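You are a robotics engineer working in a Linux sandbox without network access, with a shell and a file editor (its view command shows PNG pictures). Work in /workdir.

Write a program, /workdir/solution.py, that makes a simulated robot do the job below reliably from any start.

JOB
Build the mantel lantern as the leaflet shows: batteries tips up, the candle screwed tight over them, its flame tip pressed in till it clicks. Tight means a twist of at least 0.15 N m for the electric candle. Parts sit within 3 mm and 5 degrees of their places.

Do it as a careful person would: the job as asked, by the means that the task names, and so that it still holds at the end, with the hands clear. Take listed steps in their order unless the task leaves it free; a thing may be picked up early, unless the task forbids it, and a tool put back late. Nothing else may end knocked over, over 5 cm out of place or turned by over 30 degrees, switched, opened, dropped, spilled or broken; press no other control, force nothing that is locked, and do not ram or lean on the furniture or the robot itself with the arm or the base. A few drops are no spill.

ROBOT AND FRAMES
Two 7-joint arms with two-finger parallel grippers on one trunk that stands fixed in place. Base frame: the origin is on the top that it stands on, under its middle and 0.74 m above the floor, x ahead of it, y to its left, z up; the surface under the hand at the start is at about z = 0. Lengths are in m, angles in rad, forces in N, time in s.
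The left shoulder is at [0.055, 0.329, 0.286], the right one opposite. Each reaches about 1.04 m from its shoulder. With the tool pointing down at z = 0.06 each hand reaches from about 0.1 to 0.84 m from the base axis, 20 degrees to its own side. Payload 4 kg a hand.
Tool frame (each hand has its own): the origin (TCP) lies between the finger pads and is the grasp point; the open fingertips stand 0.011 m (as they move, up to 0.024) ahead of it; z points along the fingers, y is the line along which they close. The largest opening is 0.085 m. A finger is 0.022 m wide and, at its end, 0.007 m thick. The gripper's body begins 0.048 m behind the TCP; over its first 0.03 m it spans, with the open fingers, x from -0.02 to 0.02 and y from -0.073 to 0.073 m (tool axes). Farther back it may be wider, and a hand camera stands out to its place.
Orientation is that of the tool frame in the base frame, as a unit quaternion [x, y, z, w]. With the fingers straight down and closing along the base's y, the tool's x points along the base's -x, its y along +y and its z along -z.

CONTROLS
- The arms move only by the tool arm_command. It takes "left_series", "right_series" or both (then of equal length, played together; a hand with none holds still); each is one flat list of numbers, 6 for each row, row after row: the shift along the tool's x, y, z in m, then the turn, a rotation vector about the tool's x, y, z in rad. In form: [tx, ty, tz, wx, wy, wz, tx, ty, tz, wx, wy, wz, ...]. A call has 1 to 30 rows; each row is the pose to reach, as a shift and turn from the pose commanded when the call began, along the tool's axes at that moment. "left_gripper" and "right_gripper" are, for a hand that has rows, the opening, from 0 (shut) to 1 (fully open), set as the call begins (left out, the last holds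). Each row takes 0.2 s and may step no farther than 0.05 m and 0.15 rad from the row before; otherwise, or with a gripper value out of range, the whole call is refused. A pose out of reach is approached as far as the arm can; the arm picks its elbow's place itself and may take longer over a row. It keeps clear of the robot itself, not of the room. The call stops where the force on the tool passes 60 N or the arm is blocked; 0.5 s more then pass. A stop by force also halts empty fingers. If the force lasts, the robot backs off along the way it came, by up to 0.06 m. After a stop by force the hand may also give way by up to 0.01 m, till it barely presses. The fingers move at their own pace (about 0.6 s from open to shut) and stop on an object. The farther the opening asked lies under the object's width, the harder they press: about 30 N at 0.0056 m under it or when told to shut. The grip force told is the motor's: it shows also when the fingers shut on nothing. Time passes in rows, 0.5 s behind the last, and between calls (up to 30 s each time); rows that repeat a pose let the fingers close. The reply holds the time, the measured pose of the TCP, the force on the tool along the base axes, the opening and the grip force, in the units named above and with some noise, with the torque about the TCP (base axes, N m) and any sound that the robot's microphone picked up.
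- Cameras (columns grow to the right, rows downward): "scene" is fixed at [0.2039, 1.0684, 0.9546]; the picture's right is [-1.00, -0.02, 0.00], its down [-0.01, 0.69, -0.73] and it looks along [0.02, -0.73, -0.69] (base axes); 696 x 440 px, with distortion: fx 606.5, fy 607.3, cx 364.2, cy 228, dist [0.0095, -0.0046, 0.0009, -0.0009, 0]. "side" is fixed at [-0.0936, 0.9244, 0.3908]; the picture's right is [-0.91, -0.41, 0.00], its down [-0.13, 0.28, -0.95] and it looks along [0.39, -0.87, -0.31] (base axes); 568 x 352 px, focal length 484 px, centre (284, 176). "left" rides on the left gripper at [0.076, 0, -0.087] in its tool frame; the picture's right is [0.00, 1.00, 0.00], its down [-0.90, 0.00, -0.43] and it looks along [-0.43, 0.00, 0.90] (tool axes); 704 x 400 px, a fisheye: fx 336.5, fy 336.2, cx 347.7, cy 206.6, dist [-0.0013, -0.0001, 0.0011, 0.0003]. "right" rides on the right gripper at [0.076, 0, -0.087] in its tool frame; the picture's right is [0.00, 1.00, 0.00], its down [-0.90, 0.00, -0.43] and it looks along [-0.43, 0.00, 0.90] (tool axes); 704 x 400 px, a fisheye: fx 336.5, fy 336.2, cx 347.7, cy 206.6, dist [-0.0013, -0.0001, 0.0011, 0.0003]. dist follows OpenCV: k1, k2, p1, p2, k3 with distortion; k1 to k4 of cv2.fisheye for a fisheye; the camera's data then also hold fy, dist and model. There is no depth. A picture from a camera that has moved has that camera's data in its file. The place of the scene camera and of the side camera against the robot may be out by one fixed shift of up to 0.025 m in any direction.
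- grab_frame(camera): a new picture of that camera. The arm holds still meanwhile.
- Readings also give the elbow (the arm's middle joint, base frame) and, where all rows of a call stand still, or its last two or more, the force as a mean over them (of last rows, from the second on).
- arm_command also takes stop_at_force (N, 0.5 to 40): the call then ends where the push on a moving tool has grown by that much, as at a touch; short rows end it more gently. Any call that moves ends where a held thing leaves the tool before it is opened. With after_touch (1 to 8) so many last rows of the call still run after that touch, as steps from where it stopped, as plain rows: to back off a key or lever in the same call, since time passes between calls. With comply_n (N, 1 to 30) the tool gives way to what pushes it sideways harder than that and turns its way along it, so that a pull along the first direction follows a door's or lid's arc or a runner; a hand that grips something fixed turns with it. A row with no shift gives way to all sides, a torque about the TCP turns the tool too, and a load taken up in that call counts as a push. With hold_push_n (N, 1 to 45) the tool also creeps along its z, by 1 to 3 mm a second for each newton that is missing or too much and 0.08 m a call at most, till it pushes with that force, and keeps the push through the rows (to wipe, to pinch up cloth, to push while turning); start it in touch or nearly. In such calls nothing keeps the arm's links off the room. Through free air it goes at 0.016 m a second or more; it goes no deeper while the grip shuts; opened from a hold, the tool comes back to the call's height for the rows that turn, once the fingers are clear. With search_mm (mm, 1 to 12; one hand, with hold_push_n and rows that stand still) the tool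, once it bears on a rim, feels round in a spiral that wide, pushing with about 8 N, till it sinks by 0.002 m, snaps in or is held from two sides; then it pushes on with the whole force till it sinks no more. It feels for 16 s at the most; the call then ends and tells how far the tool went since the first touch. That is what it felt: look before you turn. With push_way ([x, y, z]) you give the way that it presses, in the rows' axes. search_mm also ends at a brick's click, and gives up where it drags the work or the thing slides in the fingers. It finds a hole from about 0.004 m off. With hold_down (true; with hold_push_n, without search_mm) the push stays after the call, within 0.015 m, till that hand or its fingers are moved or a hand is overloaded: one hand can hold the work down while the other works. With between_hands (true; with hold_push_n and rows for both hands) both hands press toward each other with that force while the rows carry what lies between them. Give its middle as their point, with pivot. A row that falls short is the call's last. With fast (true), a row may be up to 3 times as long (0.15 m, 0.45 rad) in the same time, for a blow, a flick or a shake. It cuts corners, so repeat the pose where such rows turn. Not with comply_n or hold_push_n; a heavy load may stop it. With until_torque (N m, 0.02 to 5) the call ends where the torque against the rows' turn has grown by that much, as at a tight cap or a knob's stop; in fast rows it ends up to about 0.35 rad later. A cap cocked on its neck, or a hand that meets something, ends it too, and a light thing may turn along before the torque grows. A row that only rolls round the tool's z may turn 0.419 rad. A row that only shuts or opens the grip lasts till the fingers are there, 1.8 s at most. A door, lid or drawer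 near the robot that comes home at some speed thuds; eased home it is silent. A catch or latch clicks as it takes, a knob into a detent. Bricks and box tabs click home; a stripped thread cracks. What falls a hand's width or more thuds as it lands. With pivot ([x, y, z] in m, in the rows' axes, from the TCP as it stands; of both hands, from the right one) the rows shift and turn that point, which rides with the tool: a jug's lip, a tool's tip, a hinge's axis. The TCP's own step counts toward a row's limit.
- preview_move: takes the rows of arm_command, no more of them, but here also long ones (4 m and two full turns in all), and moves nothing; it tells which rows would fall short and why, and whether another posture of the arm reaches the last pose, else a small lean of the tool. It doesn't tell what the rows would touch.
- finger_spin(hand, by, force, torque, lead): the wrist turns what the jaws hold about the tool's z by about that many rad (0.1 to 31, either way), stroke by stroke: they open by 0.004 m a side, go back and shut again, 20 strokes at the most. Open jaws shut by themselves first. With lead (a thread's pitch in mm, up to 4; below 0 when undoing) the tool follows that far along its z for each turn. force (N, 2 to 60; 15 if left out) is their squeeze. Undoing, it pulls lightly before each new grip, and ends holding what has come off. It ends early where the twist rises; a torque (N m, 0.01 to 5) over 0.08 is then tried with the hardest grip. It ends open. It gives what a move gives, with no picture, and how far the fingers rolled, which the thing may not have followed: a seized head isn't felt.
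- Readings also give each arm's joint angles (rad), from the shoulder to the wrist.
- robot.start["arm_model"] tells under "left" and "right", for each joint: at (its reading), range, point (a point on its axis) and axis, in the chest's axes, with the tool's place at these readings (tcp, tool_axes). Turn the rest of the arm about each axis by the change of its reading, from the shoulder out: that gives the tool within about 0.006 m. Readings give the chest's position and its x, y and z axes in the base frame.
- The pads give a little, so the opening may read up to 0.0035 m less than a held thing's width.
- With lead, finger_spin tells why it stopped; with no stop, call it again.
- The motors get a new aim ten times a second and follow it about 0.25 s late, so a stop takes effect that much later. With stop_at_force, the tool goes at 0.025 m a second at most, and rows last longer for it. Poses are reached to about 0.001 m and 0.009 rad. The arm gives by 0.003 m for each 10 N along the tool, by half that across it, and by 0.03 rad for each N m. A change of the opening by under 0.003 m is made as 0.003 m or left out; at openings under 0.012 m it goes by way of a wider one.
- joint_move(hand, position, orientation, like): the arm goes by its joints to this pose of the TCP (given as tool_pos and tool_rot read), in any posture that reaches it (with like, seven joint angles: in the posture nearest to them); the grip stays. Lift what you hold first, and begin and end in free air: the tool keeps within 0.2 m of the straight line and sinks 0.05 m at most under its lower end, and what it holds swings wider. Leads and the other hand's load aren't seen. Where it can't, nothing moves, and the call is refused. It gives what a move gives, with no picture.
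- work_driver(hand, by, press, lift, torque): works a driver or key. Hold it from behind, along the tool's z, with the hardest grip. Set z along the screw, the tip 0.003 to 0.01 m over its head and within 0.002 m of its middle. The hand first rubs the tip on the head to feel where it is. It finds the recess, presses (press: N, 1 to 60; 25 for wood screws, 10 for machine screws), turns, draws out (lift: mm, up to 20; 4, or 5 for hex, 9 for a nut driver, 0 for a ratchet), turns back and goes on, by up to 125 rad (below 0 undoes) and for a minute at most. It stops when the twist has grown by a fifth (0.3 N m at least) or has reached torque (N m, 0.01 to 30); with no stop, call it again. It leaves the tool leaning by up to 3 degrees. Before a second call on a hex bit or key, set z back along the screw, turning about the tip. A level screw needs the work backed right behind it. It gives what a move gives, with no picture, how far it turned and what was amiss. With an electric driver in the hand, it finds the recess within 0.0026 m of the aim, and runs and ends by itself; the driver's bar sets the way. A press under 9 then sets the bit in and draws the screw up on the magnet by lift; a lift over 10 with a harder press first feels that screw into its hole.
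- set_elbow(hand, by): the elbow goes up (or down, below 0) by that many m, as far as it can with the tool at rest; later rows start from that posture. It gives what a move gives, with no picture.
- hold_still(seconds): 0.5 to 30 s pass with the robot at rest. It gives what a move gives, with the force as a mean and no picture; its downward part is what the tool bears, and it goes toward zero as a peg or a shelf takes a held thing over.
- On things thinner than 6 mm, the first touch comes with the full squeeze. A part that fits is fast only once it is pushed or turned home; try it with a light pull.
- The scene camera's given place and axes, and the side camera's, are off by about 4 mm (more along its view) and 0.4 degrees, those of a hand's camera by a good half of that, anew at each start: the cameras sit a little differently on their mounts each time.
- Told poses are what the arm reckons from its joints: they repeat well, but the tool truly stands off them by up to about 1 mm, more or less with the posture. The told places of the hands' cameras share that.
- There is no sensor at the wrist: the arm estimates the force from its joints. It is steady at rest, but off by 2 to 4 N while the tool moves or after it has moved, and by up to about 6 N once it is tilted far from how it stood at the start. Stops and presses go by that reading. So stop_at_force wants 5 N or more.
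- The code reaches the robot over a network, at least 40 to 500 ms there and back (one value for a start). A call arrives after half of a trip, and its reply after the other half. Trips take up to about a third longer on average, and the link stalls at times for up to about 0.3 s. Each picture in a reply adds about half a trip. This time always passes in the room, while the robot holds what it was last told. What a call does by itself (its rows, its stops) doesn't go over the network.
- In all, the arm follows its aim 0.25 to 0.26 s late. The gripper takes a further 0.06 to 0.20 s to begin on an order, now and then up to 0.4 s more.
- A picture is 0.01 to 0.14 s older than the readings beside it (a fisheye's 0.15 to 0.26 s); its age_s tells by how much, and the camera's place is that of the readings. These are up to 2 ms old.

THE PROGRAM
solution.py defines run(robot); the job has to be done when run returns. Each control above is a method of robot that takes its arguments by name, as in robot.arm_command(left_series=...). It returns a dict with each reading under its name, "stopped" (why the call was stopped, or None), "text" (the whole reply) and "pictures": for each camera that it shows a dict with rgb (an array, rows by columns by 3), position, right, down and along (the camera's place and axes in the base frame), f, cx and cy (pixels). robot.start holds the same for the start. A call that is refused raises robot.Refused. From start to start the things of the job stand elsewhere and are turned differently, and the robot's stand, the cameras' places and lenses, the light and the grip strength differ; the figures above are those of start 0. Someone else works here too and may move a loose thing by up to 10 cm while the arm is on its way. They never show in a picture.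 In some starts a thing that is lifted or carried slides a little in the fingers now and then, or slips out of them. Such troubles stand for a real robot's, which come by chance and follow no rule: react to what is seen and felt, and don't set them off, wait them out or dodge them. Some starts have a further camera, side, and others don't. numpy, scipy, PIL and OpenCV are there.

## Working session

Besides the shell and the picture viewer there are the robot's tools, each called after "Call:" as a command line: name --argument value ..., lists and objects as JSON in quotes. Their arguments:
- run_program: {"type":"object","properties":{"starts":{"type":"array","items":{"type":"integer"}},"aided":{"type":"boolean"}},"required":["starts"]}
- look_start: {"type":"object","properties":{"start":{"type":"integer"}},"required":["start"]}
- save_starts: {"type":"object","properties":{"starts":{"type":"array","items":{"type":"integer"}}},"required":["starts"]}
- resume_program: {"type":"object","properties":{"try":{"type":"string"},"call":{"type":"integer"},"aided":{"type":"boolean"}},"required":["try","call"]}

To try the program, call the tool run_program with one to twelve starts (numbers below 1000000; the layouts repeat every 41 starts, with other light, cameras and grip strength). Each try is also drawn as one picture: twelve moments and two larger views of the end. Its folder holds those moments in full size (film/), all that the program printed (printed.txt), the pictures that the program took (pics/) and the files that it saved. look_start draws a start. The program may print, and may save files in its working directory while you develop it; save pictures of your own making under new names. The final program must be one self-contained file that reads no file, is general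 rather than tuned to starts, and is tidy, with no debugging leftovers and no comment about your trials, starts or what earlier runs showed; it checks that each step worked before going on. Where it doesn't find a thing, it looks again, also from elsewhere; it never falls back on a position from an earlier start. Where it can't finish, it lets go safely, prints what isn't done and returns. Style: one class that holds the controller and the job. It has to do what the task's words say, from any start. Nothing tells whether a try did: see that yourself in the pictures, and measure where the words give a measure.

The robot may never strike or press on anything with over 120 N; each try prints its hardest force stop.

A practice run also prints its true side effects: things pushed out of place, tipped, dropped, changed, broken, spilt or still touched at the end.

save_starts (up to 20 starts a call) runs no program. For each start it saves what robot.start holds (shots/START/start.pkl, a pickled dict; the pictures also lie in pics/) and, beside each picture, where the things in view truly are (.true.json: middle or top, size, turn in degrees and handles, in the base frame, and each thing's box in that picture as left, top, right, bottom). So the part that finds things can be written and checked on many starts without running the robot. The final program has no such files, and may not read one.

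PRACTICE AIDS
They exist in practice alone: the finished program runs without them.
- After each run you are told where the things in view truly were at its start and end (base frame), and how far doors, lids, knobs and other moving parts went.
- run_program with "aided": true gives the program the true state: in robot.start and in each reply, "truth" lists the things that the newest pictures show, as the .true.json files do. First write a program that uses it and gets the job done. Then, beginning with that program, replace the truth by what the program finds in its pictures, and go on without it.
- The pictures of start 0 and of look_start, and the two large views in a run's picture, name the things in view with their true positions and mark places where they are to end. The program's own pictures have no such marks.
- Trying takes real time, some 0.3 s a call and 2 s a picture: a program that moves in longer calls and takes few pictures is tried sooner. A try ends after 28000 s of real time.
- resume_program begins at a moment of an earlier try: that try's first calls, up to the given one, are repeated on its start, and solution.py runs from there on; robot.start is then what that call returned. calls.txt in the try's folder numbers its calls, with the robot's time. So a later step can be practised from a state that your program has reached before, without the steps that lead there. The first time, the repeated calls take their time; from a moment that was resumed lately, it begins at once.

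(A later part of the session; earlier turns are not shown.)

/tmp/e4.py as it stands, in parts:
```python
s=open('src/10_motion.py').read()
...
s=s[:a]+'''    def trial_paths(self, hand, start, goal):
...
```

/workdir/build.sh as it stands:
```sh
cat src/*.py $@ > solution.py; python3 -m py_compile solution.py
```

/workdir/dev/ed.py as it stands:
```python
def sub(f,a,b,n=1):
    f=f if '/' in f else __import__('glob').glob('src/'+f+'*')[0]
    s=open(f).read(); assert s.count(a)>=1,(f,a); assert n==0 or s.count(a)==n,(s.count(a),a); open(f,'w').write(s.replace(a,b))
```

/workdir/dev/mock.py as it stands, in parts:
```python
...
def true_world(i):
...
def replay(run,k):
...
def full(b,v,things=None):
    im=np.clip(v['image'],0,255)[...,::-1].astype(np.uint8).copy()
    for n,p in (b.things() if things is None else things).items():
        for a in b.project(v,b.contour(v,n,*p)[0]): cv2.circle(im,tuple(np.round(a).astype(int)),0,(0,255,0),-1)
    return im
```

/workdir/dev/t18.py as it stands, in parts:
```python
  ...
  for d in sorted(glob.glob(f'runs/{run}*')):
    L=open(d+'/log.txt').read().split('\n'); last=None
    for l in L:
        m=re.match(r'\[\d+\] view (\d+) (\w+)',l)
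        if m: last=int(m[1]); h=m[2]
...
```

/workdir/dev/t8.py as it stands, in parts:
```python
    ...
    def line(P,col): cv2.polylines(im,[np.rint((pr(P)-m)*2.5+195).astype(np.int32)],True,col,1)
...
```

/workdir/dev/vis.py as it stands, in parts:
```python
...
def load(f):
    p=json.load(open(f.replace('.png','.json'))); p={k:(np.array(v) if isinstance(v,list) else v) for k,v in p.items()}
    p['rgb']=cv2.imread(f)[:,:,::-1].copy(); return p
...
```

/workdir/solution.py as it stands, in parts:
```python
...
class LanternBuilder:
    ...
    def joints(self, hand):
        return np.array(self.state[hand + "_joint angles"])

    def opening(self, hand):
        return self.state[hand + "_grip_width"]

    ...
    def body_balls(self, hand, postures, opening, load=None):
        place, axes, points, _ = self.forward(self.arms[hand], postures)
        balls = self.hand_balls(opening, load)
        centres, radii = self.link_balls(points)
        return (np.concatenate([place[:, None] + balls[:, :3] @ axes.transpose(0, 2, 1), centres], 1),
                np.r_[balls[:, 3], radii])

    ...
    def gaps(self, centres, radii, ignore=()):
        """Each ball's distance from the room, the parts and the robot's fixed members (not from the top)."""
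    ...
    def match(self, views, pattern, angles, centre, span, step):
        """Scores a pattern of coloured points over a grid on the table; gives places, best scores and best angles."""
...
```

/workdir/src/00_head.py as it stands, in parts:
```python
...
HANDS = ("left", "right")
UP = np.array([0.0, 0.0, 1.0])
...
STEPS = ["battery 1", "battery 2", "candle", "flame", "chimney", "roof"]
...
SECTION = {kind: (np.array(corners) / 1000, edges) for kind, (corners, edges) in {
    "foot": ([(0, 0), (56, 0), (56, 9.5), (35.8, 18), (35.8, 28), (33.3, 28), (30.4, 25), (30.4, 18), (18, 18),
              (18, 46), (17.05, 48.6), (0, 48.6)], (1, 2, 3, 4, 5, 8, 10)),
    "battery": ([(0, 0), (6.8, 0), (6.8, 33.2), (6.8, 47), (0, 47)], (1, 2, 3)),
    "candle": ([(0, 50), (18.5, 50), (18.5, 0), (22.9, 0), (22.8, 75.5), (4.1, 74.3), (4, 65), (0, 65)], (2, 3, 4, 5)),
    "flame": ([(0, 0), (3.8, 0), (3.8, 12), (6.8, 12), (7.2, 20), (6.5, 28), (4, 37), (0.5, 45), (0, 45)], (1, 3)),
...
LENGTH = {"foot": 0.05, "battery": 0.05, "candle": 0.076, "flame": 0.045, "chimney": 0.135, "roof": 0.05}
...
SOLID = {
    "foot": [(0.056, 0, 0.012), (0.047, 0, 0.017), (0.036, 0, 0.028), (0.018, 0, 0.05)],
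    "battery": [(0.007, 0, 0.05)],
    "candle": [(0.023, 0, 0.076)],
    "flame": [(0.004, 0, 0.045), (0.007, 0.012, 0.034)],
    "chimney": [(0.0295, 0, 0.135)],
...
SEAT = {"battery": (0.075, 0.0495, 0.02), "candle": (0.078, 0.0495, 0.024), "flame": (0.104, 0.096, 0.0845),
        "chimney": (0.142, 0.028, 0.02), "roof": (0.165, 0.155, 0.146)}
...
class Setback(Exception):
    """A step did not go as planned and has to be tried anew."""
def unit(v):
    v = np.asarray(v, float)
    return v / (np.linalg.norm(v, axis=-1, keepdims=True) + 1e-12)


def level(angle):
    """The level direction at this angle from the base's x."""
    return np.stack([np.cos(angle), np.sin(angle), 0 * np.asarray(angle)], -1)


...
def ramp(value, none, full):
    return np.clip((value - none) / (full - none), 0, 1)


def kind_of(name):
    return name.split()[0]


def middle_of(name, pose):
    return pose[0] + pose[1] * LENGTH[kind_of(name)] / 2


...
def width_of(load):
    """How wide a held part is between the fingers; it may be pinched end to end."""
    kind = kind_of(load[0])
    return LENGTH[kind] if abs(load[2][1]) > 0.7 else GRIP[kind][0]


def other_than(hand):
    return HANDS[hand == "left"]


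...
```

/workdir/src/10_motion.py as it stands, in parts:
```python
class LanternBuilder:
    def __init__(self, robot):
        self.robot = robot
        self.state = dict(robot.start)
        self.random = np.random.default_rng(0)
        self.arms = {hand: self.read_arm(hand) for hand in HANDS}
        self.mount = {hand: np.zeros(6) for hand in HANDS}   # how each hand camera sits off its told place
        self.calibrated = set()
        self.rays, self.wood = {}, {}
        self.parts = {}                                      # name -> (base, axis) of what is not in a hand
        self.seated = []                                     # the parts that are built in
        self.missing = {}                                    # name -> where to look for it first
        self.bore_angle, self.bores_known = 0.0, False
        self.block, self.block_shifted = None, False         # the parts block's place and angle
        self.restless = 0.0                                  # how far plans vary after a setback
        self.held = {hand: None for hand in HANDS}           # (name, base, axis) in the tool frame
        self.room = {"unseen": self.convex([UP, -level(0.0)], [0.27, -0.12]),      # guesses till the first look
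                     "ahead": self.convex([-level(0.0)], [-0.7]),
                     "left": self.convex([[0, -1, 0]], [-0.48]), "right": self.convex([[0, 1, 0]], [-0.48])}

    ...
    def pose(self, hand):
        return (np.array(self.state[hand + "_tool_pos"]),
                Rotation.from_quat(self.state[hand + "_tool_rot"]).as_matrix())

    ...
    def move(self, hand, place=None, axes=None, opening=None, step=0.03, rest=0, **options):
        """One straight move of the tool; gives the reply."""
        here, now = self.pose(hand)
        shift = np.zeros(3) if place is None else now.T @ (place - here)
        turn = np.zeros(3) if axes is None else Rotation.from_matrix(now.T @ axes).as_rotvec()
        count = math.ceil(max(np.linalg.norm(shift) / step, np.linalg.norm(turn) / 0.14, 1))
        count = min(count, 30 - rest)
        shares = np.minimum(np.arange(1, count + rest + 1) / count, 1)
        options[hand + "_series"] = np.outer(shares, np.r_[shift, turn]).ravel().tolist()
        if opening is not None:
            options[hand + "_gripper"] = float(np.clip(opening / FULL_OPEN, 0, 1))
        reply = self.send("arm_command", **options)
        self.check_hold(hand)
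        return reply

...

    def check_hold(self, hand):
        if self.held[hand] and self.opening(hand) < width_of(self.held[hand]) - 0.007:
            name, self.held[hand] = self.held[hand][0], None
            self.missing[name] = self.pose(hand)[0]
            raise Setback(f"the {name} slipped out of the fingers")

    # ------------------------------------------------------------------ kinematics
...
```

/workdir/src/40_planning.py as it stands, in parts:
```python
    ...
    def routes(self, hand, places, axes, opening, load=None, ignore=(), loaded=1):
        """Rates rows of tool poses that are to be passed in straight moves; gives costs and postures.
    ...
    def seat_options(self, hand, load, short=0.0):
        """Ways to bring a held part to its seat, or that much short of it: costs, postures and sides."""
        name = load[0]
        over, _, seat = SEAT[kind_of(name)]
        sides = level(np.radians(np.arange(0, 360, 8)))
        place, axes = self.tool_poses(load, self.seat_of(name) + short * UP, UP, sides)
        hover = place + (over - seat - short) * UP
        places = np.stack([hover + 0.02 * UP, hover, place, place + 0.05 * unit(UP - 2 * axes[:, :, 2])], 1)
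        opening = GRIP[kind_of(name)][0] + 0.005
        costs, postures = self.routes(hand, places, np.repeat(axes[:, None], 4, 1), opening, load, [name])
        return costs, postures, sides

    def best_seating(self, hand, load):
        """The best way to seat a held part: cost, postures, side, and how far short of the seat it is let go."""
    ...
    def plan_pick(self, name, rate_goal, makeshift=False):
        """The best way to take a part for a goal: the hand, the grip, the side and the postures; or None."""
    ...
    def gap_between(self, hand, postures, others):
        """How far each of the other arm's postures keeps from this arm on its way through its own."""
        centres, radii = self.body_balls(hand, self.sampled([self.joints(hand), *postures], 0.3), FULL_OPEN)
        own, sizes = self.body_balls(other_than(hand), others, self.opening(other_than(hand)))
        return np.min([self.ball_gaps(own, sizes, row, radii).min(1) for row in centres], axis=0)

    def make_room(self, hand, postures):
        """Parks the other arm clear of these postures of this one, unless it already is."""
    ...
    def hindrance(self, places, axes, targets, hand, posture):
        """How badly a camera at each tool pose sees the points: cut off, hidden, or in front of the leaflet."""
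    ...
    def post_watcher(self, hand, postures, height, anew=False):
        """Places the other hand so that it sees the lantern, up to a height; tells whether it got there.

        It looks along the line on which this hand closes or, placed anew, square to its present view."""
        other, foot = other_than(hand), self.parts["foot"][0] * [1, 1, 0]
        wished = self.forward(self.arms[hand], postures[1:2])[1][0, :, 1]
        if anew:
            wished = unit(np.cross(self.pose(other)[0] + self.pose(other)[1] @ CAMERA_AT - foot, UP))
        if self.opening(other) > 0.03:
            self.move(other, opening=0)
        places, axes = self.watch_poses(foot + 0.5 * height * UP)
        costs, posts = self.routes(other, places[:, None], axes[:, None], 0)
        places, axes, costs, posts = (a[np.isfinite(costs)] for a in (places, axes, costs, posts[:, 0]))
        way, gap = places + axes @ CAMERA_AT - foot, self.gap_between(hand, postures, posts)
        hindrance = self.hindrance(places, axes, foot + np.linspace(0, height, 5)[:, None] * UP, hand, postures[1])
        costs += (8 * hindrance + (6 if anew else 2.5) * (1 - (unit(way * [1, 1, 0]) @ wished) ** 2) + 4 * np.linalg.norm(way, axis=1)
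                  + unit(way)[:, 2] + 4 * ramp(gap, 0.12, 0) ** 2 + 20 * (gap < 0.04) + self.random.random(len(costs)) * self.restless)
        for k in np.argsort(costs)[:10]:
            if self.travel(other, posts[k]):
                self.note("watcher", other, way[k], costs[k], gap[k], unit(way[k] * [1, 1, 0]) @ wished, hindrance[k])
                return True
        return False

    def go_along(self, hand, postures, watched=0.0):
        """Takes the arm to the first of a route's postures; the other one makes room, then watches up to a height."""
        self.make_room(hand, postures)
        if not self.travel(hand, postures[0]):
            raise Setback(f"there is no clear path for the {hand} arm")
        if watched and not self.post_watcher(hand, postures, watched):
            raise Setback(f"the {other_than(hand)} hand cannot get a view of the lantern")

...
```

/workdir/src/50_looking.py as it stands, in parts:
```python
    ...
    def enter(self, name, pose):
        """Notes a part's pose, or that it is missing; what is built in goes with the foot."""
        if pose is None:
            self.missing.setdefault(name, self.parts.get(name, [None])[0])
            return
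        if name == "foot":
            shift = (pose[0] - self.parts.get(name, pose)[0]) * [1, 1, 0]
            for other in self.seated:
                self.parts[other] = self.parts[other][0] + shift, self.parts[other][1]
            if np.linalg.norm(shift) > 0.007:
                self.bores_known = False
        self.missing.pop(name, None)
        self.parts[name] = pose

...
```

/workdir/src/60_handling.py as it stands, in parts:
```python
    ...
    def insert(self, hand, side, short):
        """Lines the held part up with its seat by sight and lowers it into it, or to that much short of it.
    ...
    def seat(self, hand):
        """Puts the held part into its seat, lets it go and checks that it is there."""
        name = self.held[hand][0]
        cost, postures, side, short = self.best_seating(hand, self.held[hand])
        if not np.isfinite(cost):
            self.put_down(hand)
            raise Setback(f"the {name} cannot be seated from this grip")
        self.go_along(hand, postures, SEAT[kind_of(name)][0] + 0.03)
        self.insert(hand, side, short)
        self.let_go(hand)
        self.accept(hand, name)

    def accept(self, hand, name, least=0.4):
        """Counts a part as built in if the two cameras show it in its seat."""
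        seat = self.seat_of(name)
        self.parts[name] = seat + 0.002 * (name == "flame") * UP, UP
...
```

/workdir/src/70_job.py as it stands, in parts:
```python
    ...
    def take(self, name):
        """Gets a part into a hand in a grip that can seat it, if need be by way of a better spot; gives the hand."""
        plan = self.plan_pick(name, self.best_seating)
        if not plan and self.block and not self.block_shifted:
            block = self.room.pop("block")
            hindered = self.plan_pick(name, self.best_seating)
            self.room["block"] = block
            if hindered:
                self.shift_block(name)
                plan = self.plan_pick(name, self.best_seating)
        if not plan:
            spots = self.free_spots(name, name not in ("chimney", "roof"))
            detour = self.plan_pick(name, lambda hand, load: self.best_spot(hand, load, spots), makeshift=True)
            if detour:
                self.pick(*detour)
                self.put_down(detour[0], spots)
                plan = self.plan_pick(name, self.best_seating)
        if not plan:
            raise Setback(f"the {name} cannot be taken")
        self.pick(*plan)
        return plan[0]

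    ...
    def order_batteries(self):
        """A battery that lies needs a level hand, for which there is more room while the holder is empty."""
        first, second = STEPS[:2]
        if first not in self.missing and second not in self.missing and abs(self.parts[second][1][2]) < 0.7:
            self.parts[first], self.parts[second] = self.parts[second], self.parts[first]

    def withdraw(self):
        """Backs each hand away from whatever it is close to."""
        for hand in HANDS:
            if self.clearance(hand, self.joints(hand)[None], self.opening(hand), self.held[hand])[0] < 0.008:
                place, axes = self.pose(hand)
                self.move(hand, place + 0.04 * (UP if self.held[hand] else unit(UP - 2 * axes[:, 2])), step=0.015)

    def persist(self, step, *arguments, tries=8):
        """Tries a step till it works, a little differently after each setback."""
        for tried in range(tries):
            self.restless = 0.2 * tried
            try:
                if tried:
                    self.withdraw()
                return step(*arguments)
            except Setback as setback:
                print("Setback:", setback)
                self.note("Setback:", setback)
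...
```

```bash
cd /workdir; grep -h -A3 "refused" runs/027_start41/log.txt runs/028_start54/log.txt | cut -c1-210 | head -30; cat > dev/t19.py <<'E'
from mock import *
from solution import *
import re
b,v=replay('029_start110',29)
def gap(b):
    c,r=b.body_balls('left',b.joints('left')[None],b.opening('left')); f,s=b.body_balls('right',b.joints('right')[None],b.opening('right'))
    d=np.linalg.norm(c[0][:,None]-f[0][None],axis=2)-r[:,None]-s[None]; i,j=np.unravel_index(d.argmin(),d.shape)
    return round(d.min(),3),i-len(r),j-len(s),round(b.gaps(c[0],r).min(),3)
print(gap(b))
out=[]
for d in sorted(glob.glob('runs/02[6-9]_start*')):
    L=open(d+'/log.txt').read().split('\n')
    for k,l in enumerate(L):
        if '] watcher' in l:
            m=re.match(r'\[\d+\] view (\d+)',L[k+1])
            if m:
                b.state=pickle.load(open(f'{d}/view_{int(m[1]):03d}.pkl','rb'))['state']; b.parts={}; b.room={}
                out.append((*gap(b),d[5:],m[1],'refused' in L[k-1] and L[k-1].split()[3]))
for o in sorted(out)[:14]: print(*o)
print([o for o in out if o[-1]])
E
python3 dev/t19.py 2>&1 | tail -n 20 | cut -c1-900
```

```text
[300] refused left 2 [-0.1018  0.5688 -0.0011  2.0049 -0.6391  0.0333 -1.3051] [-0.1006  0.6223 -0.2866  1.9017 -1.7253 -0.8009 -0.4914] [0.613  0.3783 0.11  ] [0.6056 0.4569 0.1535] it found no way there; noth
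[314] lower candle 0.0189 [0.5769 0.3738 0.0308] stopped in row 7 (left hand): the force on the tool changed by as much as was asked; the commanded pose now lies on the row's line, as far along as the tool got 
[317] plan candle 1.3962 left [ 0.8192  0.     -0.5736] [ 0.  0. -1.]
[321] refused left 2 [-0.1055  0.8772 -0.3941  1.0882 -2.5733 -1.6916  0.49  ] [-0.184   0.8553 -0.2058  1.7498 -1.3451 -1.8168  0.8189] [0.5553 0.3949 0.1856] [0.5397 0.6584 0.3514] it found no way there; noth
[324] refused left 1 [-0.1448  0.8663 -0.2999  1.419  -1.9592 -1.7542  0.6544] [-0.184   0.8553 -0.2058  1.7498 -1.3451 -1.8168  0.8189] [0.5114 0.586  0.2509] [0.5397 0.6584 0.3514] it found no way there; noth
[342] view 41 left
[342] refit candle [ 0.5794  0.3696  0.0228 -0.7158  0.6983  0.    ] 0.779 0.7914
[345] view 42 left
--
[541] refused left 2 [ 0.2094  0.128   0.4293  1.9944  1.1974 -0.1284 -2.6918] [ 0.0357  0.0327  0.1229  1.8031  2.5647 -1.1171 -2.6308] [0.6496 0.4139 0.3934] [0.4601 0.2114 0.3625] it found no way there; noth
[541] refused left 1 [ 0.2094  0.128   0.4293  1.9944  1.1974 -0.1284 -2.6918] [ 0.1226  0.0803  0.2761  1.8988  1.8811 -0.6228 -2.6613] [0.6496 0.4139 0.3934] [0.6143 0.2367 0.4271] it found no way there; noth
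[562] watcher right [ 0.1621 -0.0936  0.2006] 1.9416 0.1174 -0.9903 0.0
[563] view 57 right
[564] view 58 left
--
[457] refused right 3 [-0.3013 -0.116  -0.0403  1.5953 -0.0051  1.6617  0.9234] [ 1.4238 -0.917   0.2351  2.1737  0.4009  1.8825  2.3785] [ 0.3161 -0.3949  0.4228] [ 0.1677 -0.4028  0.332 ] it found no way ther
[460] refused right 2 [ 0.5613 -0.5165  0.0974  1.8845  0.1979  1.7721  1.651 ] [ 1.4238 -0.917   0.2351  2.1737  0.4009  1.8825  2.3785] [ 0.1791 -0.3409  0.4086] [ 0.1677 -0.4028  0.332 ] it found no way ther
[462] refused right 1 [ 0.9925 -0.7167  0.1663  2.0291  0.2994  1.8273  2.0147] [ 1.4238 -0.917   0.2351  2.1737  0.4009  1.8825  2.3785] [ 0.1518 -0.3725  0.3777] [ 0.1677 -0.4028  0.332 ] it found no way ther
[464] refused right 0 [ 1.2082 -0.8168  0.2007  2.1014  0.3501  1.8549  2.1966] [ 1.4238 -0.917   0.2351  2.1737  0.4009  1.8825  2.3785] [ 0.1548 -0.3898  0.3565] [ 0.1677 -0.4028  0.332 ] it found no way ther
[474] watcher right [-0.2819 -0.1628  0.309 ] 3.4868 0.1443 0.9659 0.0223
[475] view 53 right
[476] view 54 left
(np.float64(0.043), np.int64(-5), np.int64(-5), np.float64(0.009))
0.043 -5 -5 0.009 029_start110 29 0
0.052 -10 -9 0.082 026_start23 39 False
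0.052 -2 -9 0.084 026_start64 40 False
0.053 -10 -9 0.082 028_start105 35 False
0.054 -10 -9 0.082 026_start64 35 False
0.055 -10 -9 0.008 026_start28 19 False
0.056 -10 -9 0.001 026_start69 19 False
0.057 -2 -9 0.064 029_start65 40 False
0.059 -3 -7 0.069 026_start1 49 False
0.059 -3 -7 0.069 026_start1 55 False
0.059 -2 -8 0.082 028_start58 40 False
0.06 -5 -5 0.063 029_start83 46 False
0.06 -3 -7 0.069 026_start1 61 False
0.061 -3 -7 0.07 026_start1 43 False
[(np.float64(0.128), np.int64(-28), np.int64(-21), np.float64(0.077), '026_start1', '19', '3'), (np.float64(0.096), np.int64(-40), np.int64(-33), np.float64(0.071), '026_start2', '35', '3'), (np.float64(0.118), np.int64(-28), np.int64(-21), np.float64(0.081), '027_start41', '57', '1'), (np.float64(0.093), np.int64(-28), np.int64(-21), np.float64(0.071), '027_start43', '35', '2'), (np.float64(0.133), np.int64(-33), np.int64(-21), np.float64(0.078), '027_start46', '37', '2'), (np.float64(0.112), np.int64(-28), np.int64(-21), np.float64(0.08), '027_start50', '35', '3'), (np.float64(0.147), np.int64(-10), np.int64(-9), np.float64(0.088), '028_start54', '53', '0'), (np.float64(0.098), np.int64(-28), np.int64(-21), np.float64(0.081), '028_start55', '35', '2'), (np.float64(0.099), np.int64(-28), np.int64(-21), np.float64(0.079), '028_start61', '37', '3'), (np.float64(0.111), np.int64(-28), np.i
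```

```bash
cd /workdir; python3 - <<'E'
import sys; sys.path.insert(0,'dev')
from ed import sub
sub('10','''    def check_hold(self, hand):
        if self.held[hand] and self.opening(hand) < width_of(self.held[hand]) - 0.007:
            name, self.held[hand] = self.held[hand][0], None
            self.missing[name] = self.pose(hand)[0]
            raise Setback(f"the {name} slipped out of the fingers")
''','''    def check_hold(self):
        for hand, load in self.held.items():
            if load and self.opening(hand) < width_of(load) - 0.007:
                self.held[hand], self.missing[load[0]] = None, self.pose(hand)[0]
                raise Setback(f"the {load[0]} slipped out of the fingers")
''')
sub('10','self.check_hold(hand)','self.check_hold()',2)
sub('00','''        self.restless = 0.0                                  # how far plans vary after a setback
''','''        self.restless = 0.0                                  # how far plans vary after a setback
        self.blocked = []                                    # (hand, side) from which the present part could not be seated
''') if 'self.restless = 0.0' in open('src/00_head.py').read() else sub('10','''        self.restless = 0.0                                  # how far plans vary after a setback
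''','''        self.restless = 0.0                                  # how far plans vary after a setback
        self.blocked = []                                    # (hand, side) that did not serve to seat the present part
''')
sub('40','''        costs, postures = self.routes(hand, places, np.repeat(axes[:, None], 4, 1), opening, load, [name])
        return''','''        costs, postures = self.routes(hand, places, np.repeat(axes[:, None], 4, 1), opening, load, [name])
        for tried, side in self.blocked:
            costs[(tried == hand) & (sides @ side > 0.8)] = np.inf
        return''')
sub('40','''                  + unit(way)[:, 2] + 4 * ramp(gap, 0.12, 0) ** 2 + 20 * (gap < 0.04) + self.random.random(len(costs)) * self.restless)
        for k in np.argsort(costs)[:10]:
''','''                  + unit(way)[:, 2] + 4 * ramp(gap, 0.12, 0) ** 2 + self.random.random(len(costs)) * self.restless)
        for k in [k for k in np.argsort(costs) if gap[k] > 0.048 and hindrance[k] < 0.6][:10]:
''')
sub('60','''        self.go_along(hand, postures, SEAT[kind_of(name)][0] + 0.03)
        self.insert(hand, side, short)
''','''        try:
            self.go_along(hand, postures, SEAT[kind_of(name)][0] + 0.03)
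        except Setback:
            if self.held[hand]:
                self.blocked.append((hand, side))
            raise
        self.insert(hand, side, short)
''')
sub('60','''        self.bores_known = False
        raise Setback(f"the {name} did not go''','''        self.bores_known = False
        self.blocked.append((hand, side))
        raise Setback(f"the {name} did not go''')
sub('70','''        plan = self.plan_pick(name, self.best_seating)
        if not plan and self.block and''','''        plan = self.plan_pick(name, self.best_seating)
        if not plan and self.blocked:
            self.blocked.clear()
            plan = self.plan_pick(name, self.best_seating)
        if not plan and self.block and''')
sub('70','''        """Backs each hand away from whatever it is close to."""
''','''        """Backs each hand away from whatever it is close to, and the arms from each other."""
''')
sub('70','''unit(UP - 2 * axes[:, 2])), step=0.015)

    def persist(self, step, *arguments, tries=8):
        """Tries a step till it works, a little differently after each setback."""
        for tried in range(tries):
            self.restless = 0.2 * tried
''','''unit(UP - 2 * axes[:, 2])), step=0.015)
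        for hand in sorted(HANDS, key=lambda hand: not self.held[hand]):
            if self.gap_between(hand, [self.joints(hand)], self.joints(other_than(hand))[None])[0] < 0.055:
                with contextlib.suppress(Setback):
                    self.make_room(hand, [self.joints(hand)])

    def persist(self, step, *arguments, tries=12):
        """Tries a step till it works, a little differently after each setback."""
        self.blocked.clear()
        for tried in range(tries):
            self.restless = min(0.2 * tried, 1.5)
''')
E
./build.sh; grep -h "\] watcher" runs/02[5-9]*/log.txt | awk '{print $NF, $(NF-2)}' | sort -n | tail -n 8 | tr '\n' ';'; grep -h "\] watcher" runs/02[5-9]*/log.txt | awk '{print $(NF-2)}' | sort -n | head -n 8 | tr '\n' ';'; cat dev/t9.py
```

```text
0.1525 0.1015;0.1553 0.1028;0.3001 0.0902;0.3032 0.0428;0.3346 0.0861;0.3393 0.0848;0.3402 0.0848;1.0 0.0422;0.0422;0.0428;0.0462;0.0526;0.0537;0.0538;0.0541;0.0554;from mock import *
import solution
from solution import *
# dry run with a blind mock: pictures and fits are replaced by the truth
class Dry(LanternBuilder):
    def look(s,h): return {'hand':h}
    def confirm(s,n,v): return s.parts[n]
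    def measure(s,h,t=False): return s.seat_of(s.held[h][0])
    def inspect(s,h,n,l=0): return s.parts[n][0][2]
    def note(s,*a):
        if a[0]=='plan': s.o+=' %s:%s'%(a[1][:2],'-' if not np.isfinite(a[2]) else '%s%.0f/%.1f'%(a[3][0],np.degrees(np.arctan2(a[4][0],-a[4][2])),a[2]))
        if a[0]=='watcher': s.o+=' w%.0f'%a[3]
        if a[0]=='put down': s.o+=' PUT%.1f'%a[2]
    def shift_block(s,n): s.o+=' SHIFT'; super().shift_block(n)
    def opening(s,h): return max(s.state[h+'_grip_width'],s.w.get(h,0))
    def pick(s,h,load,*a): s.w={h:width_of(load)}; super().pick(h,load,*a)
    def let_go(s,h): s.w={}; super().let_go(h)
    def move(s,h,place=None,*a,**k):
        if k.get('stop_at_force')==40: place=place+.004*UP; r=super().move(h,place,*a,**k); r['heard']='snap'; return r
        return super().move(h,place,*a,**k)
solution.LanternBuilder=Dry
Mock.finger_spin=lambda s,**k:{'stopped':'rose to the torque','text':'','fingers rolled':1,'strokes':1}
for a in sys.argv[1:]:
    b=true_world(int(a.strip('f'))); t=time.time(); b.o=''; b.w={}; b.bores_known=True
    if 'f' in a: p=b.parts['flame']; b.parts['flame']=p[0]+.045*p[1],-p[1]
    for n in STEPS:
        for k in range(2):
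            try: b.install(n); break
            except Setback as e: b.o+=f' !!{e}!!'; b.withdraw(); b.restless=.3
        else: break
        b.restless=0
    print(a,b.o,'t%.0f'%(time.time()-t),flush=True)
```

```bash
cd /workdir; nproc; cat > dev/t20.py <<'E'
# dry stress run: parts moved, turned and toppled at random.  python3 dev/t20.py layout:seed ...
import os; os.environ['OMP_NUM_THREADS']=os.environ['OPENBLAS_NUM_THREADS']='1'
import sys,io,contextlib; args=sys.argv[1:]; sys.argv=sys.argv[:1]
from t9 import *
def jumble(b,rng,names,topple):
    for n in names:
        base,ax=b.parts[n]; k=kind_of(n); mid=middle_of(n,(base,ax))
        for _ in range(300):
            m=mid+level(rng.uniform(0,7))*rng.uniform(.03,.1); lying=abs(ax[2])<.7 or (k=='battery' and topple)
            a=level(rng.uniform(0,7)) if lying else UP; m[2]=SECTION[k][0][:,0].max() if lying else LENGTH[k]/2
            pose=m-a*LENGTH[k]/2,a; R=max(s[0] for s in SOLID[k])
            P=np.array([pose[0]+a*LENGTH[k]*t for t in(0.1,.5,.9)]); P[:,2]=.011
            if b.gaps(P,R,[n]).min()>.015 and P[:,0].min()>.03 and P[:,0].max()<.88: b.parts[n]=pose; break
for a in args:
    i,seed=map(int,a.split(':')); b=true_world(i); t=time.time(); b.o=''; b.w={}; b.bores_known=True; rng=np.random.default_rng(seed*100+i)
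    if seed==99: b.parts['battery 1']=np.array([.3614,.0776,.0068]),unit([-.62,-.78,0])
    elif seed: jumble(b,rng,['foot']*(seed%2)+['battery 1','battery 2','candle','flame'],rng.random()<.7)
    b.order_batteries(); ok='ok'
    note=b.note; b.note=lambda *w:(setattr(b,'o',b.o+f' !!{str(w[1])[:40]}!!') if w[0]=='Setback:' else note(*w))
    with contextlib.redirect_stdout(io.StringIO()):
        for n in STEPS:
            try: b.persist(b.install,n)
            except Setback as e: ok='FAIL '+n; break
    print(a,ok,b.parts['foot'][0][:2].round(2),b.o,'t%.0f'%(time.time()-t),flush=True)
E
python3 dev/t20.py 28:99 28:0 2>&1 | tail -n 8 | cut -c1-600
```

```text
2
28:99 ok [ 0.22 -0.34]  ba:r74/4.8 !!the left hand cannot get a view of the l!! w3 ba:l0/4.0 w3 ca:r65/1.7 w3 w4 fl:l80/5.2 w2 w3 ch:r-15/2.0 w2 ro:r-15/2.1 w2 t17
28:0 ok [ 0.22 -0.34]  ba:r30/3.9 w2 ba:l0/4.0 w3 ca:r65/1.7 w3 w4 fl:l80/5.2 w2 w3 ch:r-15/2.0 w2 ro:r-15/2.1 w2 t16
```

```bash
cd /workdir; A=$(for s in 1 2; do for i in $(seq 0 29); do echo -n "$i:$s "; done; done); B=$(for s in 3 4; do for i in $(seq 0 29); do echo -n "$i:$s "; done; done); (python3 dev/t20.py $A > v/s1.txt 2>v/s1.err &  python3 dev/t20.py $B > v/s2.txt 2>v/s2.err; wait); cat v/s1.txt v/s2.txt | wc -l; grep -h "FAIL\|!!" v/s1.txt v/s2.txt | cut -c1-330; tail -n 3 v/s1.err v/s2.err
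```

```text
Still running in the background as job /tmp/bash_jobs.1000/7900a9d7df67 (pid 10294).
```

```bash
cd /workdir; cat /tmp/bash_jobs.1000/7900a9d7df67/rc 2>/dev/null; cat v/s1.txt v/s2.txt | wc -l; grep -h "FAIL\|!!" v/s1.txt v/s2.txt | cut -c1-330; tail -n 3 v/s1.err v/s2.err; ps aux | grep t20 | head -3 | cut -c1-120
```

```text
0
120
7:1 FAIL candle [ 0.22 -0.15]  ba:r74/5.0 w3 ba:l80/6.7 w2 ca:- ca:- ca:- !!the candle cannot be taken!! ca:- ca:- ca:- !!the candle cannot be taken!! ca:- ca:- ca:- !!the candle cannot be taken!! ca:- ca:- ca:- !!the candle cannot be taken!! ca:- ca:- ca:- !!the candle cannot be taken!! ca:- ca:- ca:- !!the candle cannot be tak
28:1 FAIL candle [ 0.16 -0.42]  ba:l74/6.2 w2 ba:r74/6.2 w2 ca:r75/2.8 !!there is no clear path for the right arm!! ca:r75/3.0 !!there is no clear path for the right arm!! ca:r75/3.0 !!there is no clear path for the right arm!! ca:r75/2.9 !!there is no clear path for the right arm!! ca:r75/3.4 !!there is no clear path for the ri
9:2 ok [ 0.46 -0.08]  ba:- ba:- ba:r180/7.0 PUT4.9 ba:r74/4.3 w2 ba:- ba:- ba:r180/9.3 !!there is no clear path for the right arm!! ba:- ba:- ba:r180/9.3 PUT4.8 !!there is no clear path for the right arm!! PUT4.8 !!the battery 2 cannot be seated from this!! ba:r74/4.5 w2 ca:l55/0.8 w2 w3 fl:r94/3.9 w2 w3 ch:l0/0.5 w3 ro:r0/1.3 w
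27:2 ok [ 0.64 -0.17]  ba:r80/5.1 w2 ba:- ba:- ba:r120/7.5 PUT5.6 ba:r74/4.6 !!the left hand cannot get a view of the l!! w2 ca:r75/1.4 w2 w3 fl:r86/2.7 w2 w2 ch:r30/1.1 w2 ro:r0/1.3 w2 t22
9:3 ok [ 0.44 -0.13]  ba:l74/4.3 w2 ba:r74/4.7 !!there is no clear path for the right arm!! ba:r74/4.7 !!there is no clear path for the right arm!! ba:r80/4.8 w2 ca:l55/1.0 w2 w3 fl:r94/4.3 w2 w2 ch:r-15/0.7 w2 ro:r0/1.2 w2 t21
28:3 FAIL candle [ 0.22 -0.43]  ba:r30/3.4 w3 ba:r30/4.4 w4 ca:r75/3.1 w3 !!the left hand cannot get where it is nee!! !!the left hand cannot get where it is nee!! !!the left hand cannot get where it is nee!! !!the left hand cannot get where it is nee!! !!the left hand cannot get where it is nee!! !!the left hand cannot get wher
8:4 FAIL candle [ 0.49 -0.08]  ba:l74/5.0 w2 ba:r80/5.6 w2 ca:- ca:- ca:- !!the candle cannot be taken!! ca:- ca:- ca:- !!the candle cannot be taken!! ca:- ca:- ca:- !!the candle cannot be taken!! ca:- ca:- ca:- !!the candle cannot be taken!! ca:- ca:- ca:- !!the candle cannot be taken!! ca:- ca:- ca:- !!the candle cannot be tak
9:4 ok [ 0.46 -0.08]  ba:r74/4.3 !!there is no clear path for the right arm!! ba:r74/4.5 !!there is no clear path for the right arm!! ba:l74/4.6 w2 ba:- ba:- ba:r180/7.1 PUT5.0 ba:r74/4.3 w2 ca:l55/0.8 w2 w3 fl:r74/4.2 w2 w3 ch:l0/0.5 w3 ro:r0/1.3 w2 t26
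11:4 ok [ 0.47 -0.02]  ba:- ba:- ba:l120/7.1 PUT5.5 ba:l74/4.2 w2 ba:l80/5.0 !!there is no clear path for the left arm!! w2 ca:- ca:- ca:l105/3.2 PUT1.3 ca:l55/0.7 w3 w4 fl:l86/4.0 w2 w3 ch:r0/0.5 w3 ro:r0/1.2 w3 t29
22:4 FAIL battery 1 [ 0.24 -0.09]  ba:- ba:- ba:- !!the battery 1 cannot be taken!! ba:- ba:- ba:- !!the battery 1 cannot be taken!! ba:- ba:- ba:- !!the battery 1 cannot be taken!! ba:- ba:- ba:- !!the battery 1 cannot be taken!! ba:- ba:- ba:- !!the battery 1 cannot be taken!! ba:- ba:- ba:- !!the battery 1 cannot be taken!! b
27:4 ok [ 0.64 -0.17]  ba:r74/5.3 w5 ba:- ba:- ba:r120/7.1 PUT5.4 ba:r74/4.6 !!the left hand cannot get a view of the l!! w2 ca:r55/0.8 w2 w3 fl:r86/3.4 w2 w2 ch:r30/1.1 w2 ro:r0/1.2 w3 t21
==> v/s1.err <==

==> v/s2.err <==
agent    10627  0.0  0.0   4320  2640 ?        S    00:14   0:00 grep t20
```

```bash
cd /workdir; cat > dev/t21.py <<'E'
import sys; args=sys.argv[1:]; sys.argv=sys.argv[:1]
from t20 import *
ims=[]
for a in args:
    i,seed=map(int,a.split(':')); b=true_world(i); rng=np.random.default_rng(seed*100+i); old=dict(b.parts)
    jumble(b,rng,['foot']*(seed%2)+['battery 1','battery 2','candle','flame'],rng.random()<.7)
    X,Y=np.meshgrid(np.arange(.9,-.15,-.0025),np.arange(.55,-.55,-.0025),indexing='ij'); im=np.full(X.shape+(3,),255,np.uint8)
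    for z,c in((.1,200),(.01,90)): im[b.gaps(np.dstack([X,Y,0*X+z]),0)<0]=c
    for n,(p,ax) in b.parts.items():
        q=lambda p:(int((.55-p[1])*400),int((.9-p[0])*400)); cv2.putText(im,n[:2],q(p),0,.4,(0,0,255)); cv2.line(im,q(middle_of(n,old[n])),q(middle_of(n,(p,ax))),(0,160,0))
    cv2.putText(im,a,(5,15),0,.5,(255,0,0)); ims.append(im); print(a,{n:np.hstack(p).round(3).tolist() for n,p in b.parts.items() if n=='candle'})
cv2.imwrite('v/a.png',np.hstack(ims))
E
python3 dev/t21.py 7:1 8:4 22:4 28:1 2>&1 | tail -n 5 | cut -c1-200
```

```text
                          ~~~~~~~~~^^^^^
    return _nx.concatenate(arrs, 1, dtype=dtype, casting=casting)
           ~~~~~~~~~~~~~~~^^^^^^^^^^^^^^^^^^^^^^^^^^^^^^^^^^^^^^^
ValueError: need at least one array to concatenate
```

View /workdir/v/a.png

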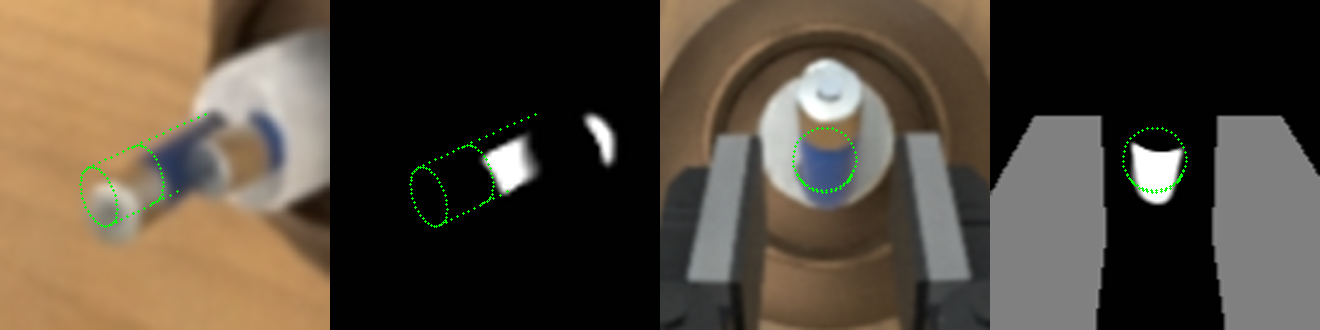

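```bash
cd /workdir; sed -i '1s/args=/cases=/; s/^for a in args/for a in cases/' dev/t21.py; python3 dev/t21.py 7:1 8:4 22:4 28:1 2>&1 | tail -n 5 | cut -c1-200
```

```text
7:1 {'candle': [0.105, 0.044, 0.023, -0.026, -1.0, 0.0]}
8:4 {'candle': [0.155, -0.293, 0.023, -0.68, 0.733, 0.0]}
22:4 {'candle': [0.356, 0.298, 0.023, 0.922, 0.387, 0.0]}
28:1 {'candle': [0.078, 0.104, 0.023, -0.572, 0.82, 0.0]}
```

View /workdir/v/a.png

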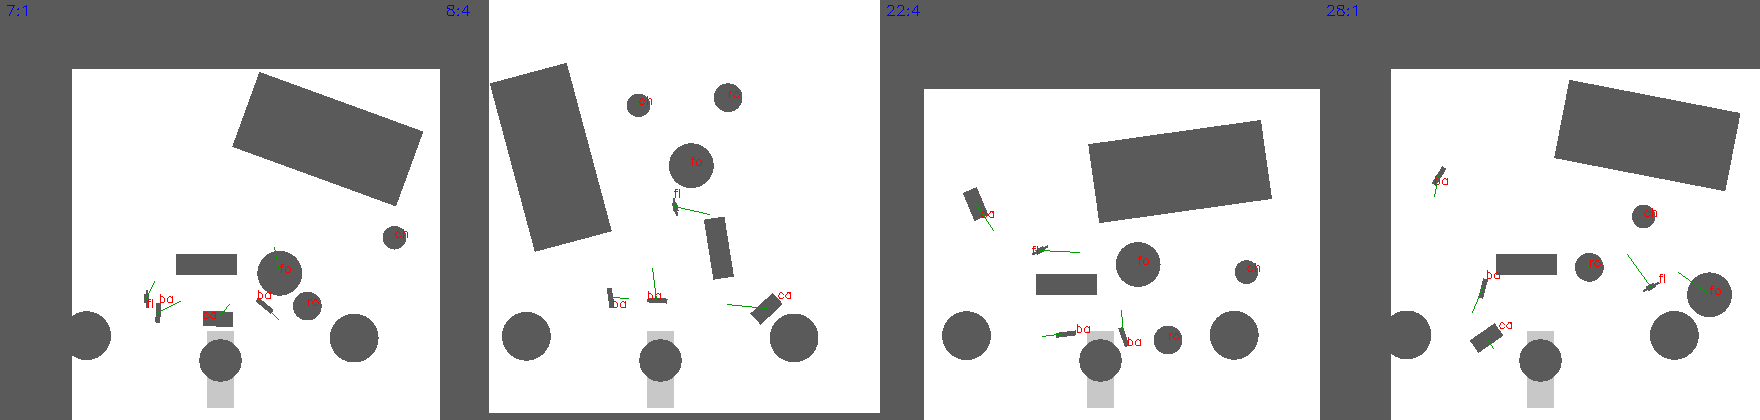

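```bash
cd /workdir; awk 'NR>95 && NR<125' runs/029_start110/calls.txt | cut -c1-110
```

```text
96 181.2 s grab_frame
97 182.4 s arm_command
98 184.5 s arm_command
99 185.6 s arm_command
100 186.9 s arm_command
101 192.2 s joint_move
102 194.7 s joint_move
103 197.4 s joint_move
104 201.5 s joint_move
105 202.4 s arm_command
106 203.5 s arm_command
107 203.7 s grab_frame
108 207.8 s arm_command
109 208.8 s arm_command
110 209.1 s grab_frame
111 213.1 s arm_command
112 214.2 s arm_command
113 214.4 s grab_frame
114 218.5 s arm_command
115 220.4 s joint_move
116 233.9 s joint_move
117 235.0 s arm_command
118 235.2 s grab_frame
119 236.6 s arm_command
120 237.7 s arm_command
121 237.9 s grab_frame
122 239.2 s arm_command
123 243.2 s arm_command
124 244.2 s arm_command
```

Call:
resume_program --try "029_start110" --call 113

```text
start 110: the program ran to its end; ended at 940 s after 381 calls; force stops 0; side effects: none; picture: runs/030_start110/film.png
truly, at the start (base frame, m): lantern foot middle [0.218, -0.345, 0.025], turned 103.0 degrees; battery middle [0.119, 0.168, 0.025], turned -73.0 degrees; battery middle [0.408, 0.264, 0.025], turned -66.0 degrees; frosted glass chimney middle [0.36, -0.258, 0.068], turned 1.0 degrees; lantern roof middle [0.233, -0.122, 0.025], turned 0.0 degrees; electric candle middle [0.028, 0.117, 0.023], turned 144.0 degrees; flame tip middle [0.265, -0.219, 0.007], turned -70.0 degrees; leaflet middle [0.562, -0.267, 0.133], turned -101.0 degrees; parts block middle [0.24, 0.035, 0.009], turned -90.0 degrees
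truly, at the end (base frame, m): lantern foot middle [0.217, -0.345, 0.025], turned 100.0 degrees; frosted glass chimney middle [0.218, -0.345, 0.088], turned 41.0 degrees; lantern roof middle [0.218, -0.345, 0.171], turned -54.0 degrees; electric candle middle [0.217, -0.345, 0.058], turned -45.0 degrees; flame tip middle [0.217, -0.345, 0.107], turned 85.0 degrees; parts block middle [0.24, 0.035, 0.009], turned -90.0 degrees; leaflet middle [0.562, -0.267, 0.133], turned -101.0 degrees
Setback: the left hand cannot get a view of the lantern
The lantern is built.
```

```bash
cd /workdir; grep "inspect\|Setback\|watcher\|refused\|spin" runs/030_start110/log.txt | cut -c1-150; cp solution.py dev/good_030.py
```

```text
[382] Setback: the left hand cannot get a view of the lantern
[389] refused right 3 [-0.2744  0.8356 -0.4935  1.9732  0.1477  1.5469 -2.8947] [-1.1736  0.8368 -0.6699  1.9329 -0.1757  1.6425  2.5609] [ 0.1911 -0.
[389] refused right 2 [-0.2744  0.8356 -0.4935  1.9732  0.1477  1.5469 -2.8947] [-0.724   0.8362 -0.5817  1.9531 -0.014   1.5947 -0.1669] [ 0.1911 -0.
[399] refused right 2 [-0.724   0.8362 -0.5817  1.9531 -0.014   1.5947 -0.1669] [-1.1736  0.8368 -0.6699  1.9329 -0.1757  1.6425  2.5609] [ 0.2005 -0.
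[415] watcher left [0.1382 0.2393 0.1693] 2.8765 0.1936 0.866 0.0
[440] watcher left [-0.1726  0.1726  0.2258] 2.971 0.2262 -0.9645 0.0
[457] inspect battery 1 [ 0.0002  0.0001 -0.0003] [-0.0066  0.0042  1.    ] 0.6957 0.6989
[497] watcher left [0.1715 0.099  0.2779] 3.1046 0.1259 0.9613 0.0
[525] inspect battery 2 [ 0.0001  0.     -0.0005] [-0.0021 -0.0009  1.    ] 0.7281 0.7303
[579] watcher left [0.1382 0.2393 0.1708] 2.8093 0.1904 0.866 0.0
[605] inspect candle [ 0.0003 -0.0006 -0.0006] [-0.0042  0.0084  1.    ] 0.7338 0.7338
[629] watcher right [-0.0715 -0.2669  0.1643] 3.6047 0.0879 0.7071 0.0
[631] inspect candle [ 0.0002 -0.0001 -0.001 ] [-0.0029 -0.0005  1.    ] 0.7242 0.7236
[697] !! finger_spin None the twist at the wrist rose to the torque asked for
[697] spin 12.113 6 [ 0.2171 -0.3444  0.0922] 0.157
[701] inspect candle [-0.     -0.0004 -0.0047] [0.0007 0.0024 1.    ] 0.7431 0.7431
[745] watcher right [ 0.2046 -0.0548  0.1566] 1.9256 0.1246 -0.9877 0.0
[770] inspect flame [0.     0.0004 0.0012] [-0.0005 -0.0016  1.    ] 0.7596 0.7596
[800] watcher right [-0.3191 -0.1842  0.2324] 3.3099 0.1043 0.9659 0.06
[803] inspect flame [0.0001 0.0005 0.0005] [-0.0028 -0.0052  1.    ] 0.7479 0.747
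[814] inspect flame [ 0.0002  0.0002 -0.0003] [-0.0039  0.0001  1.    ] 0.7626 0.7626
[848] watcher left [0.0715 0.2669 0.2028] 2.2585 0.1381 -0.9925 0.0
[876] inspect chimney [ 0.001  -0.0002 -0.001 ] [ 0.0033 -0.0015  1.    ] 0.5864 0.5863
[908] watcher left [0.0715 0.2669 0.2143] 2.2802 0.1397 -0.9925 0.0
[937] inspect roof [-0.0003  0.     -0.0007] [ 0.0093 -0.0011  1.    ] 0.7248 0.7253
```

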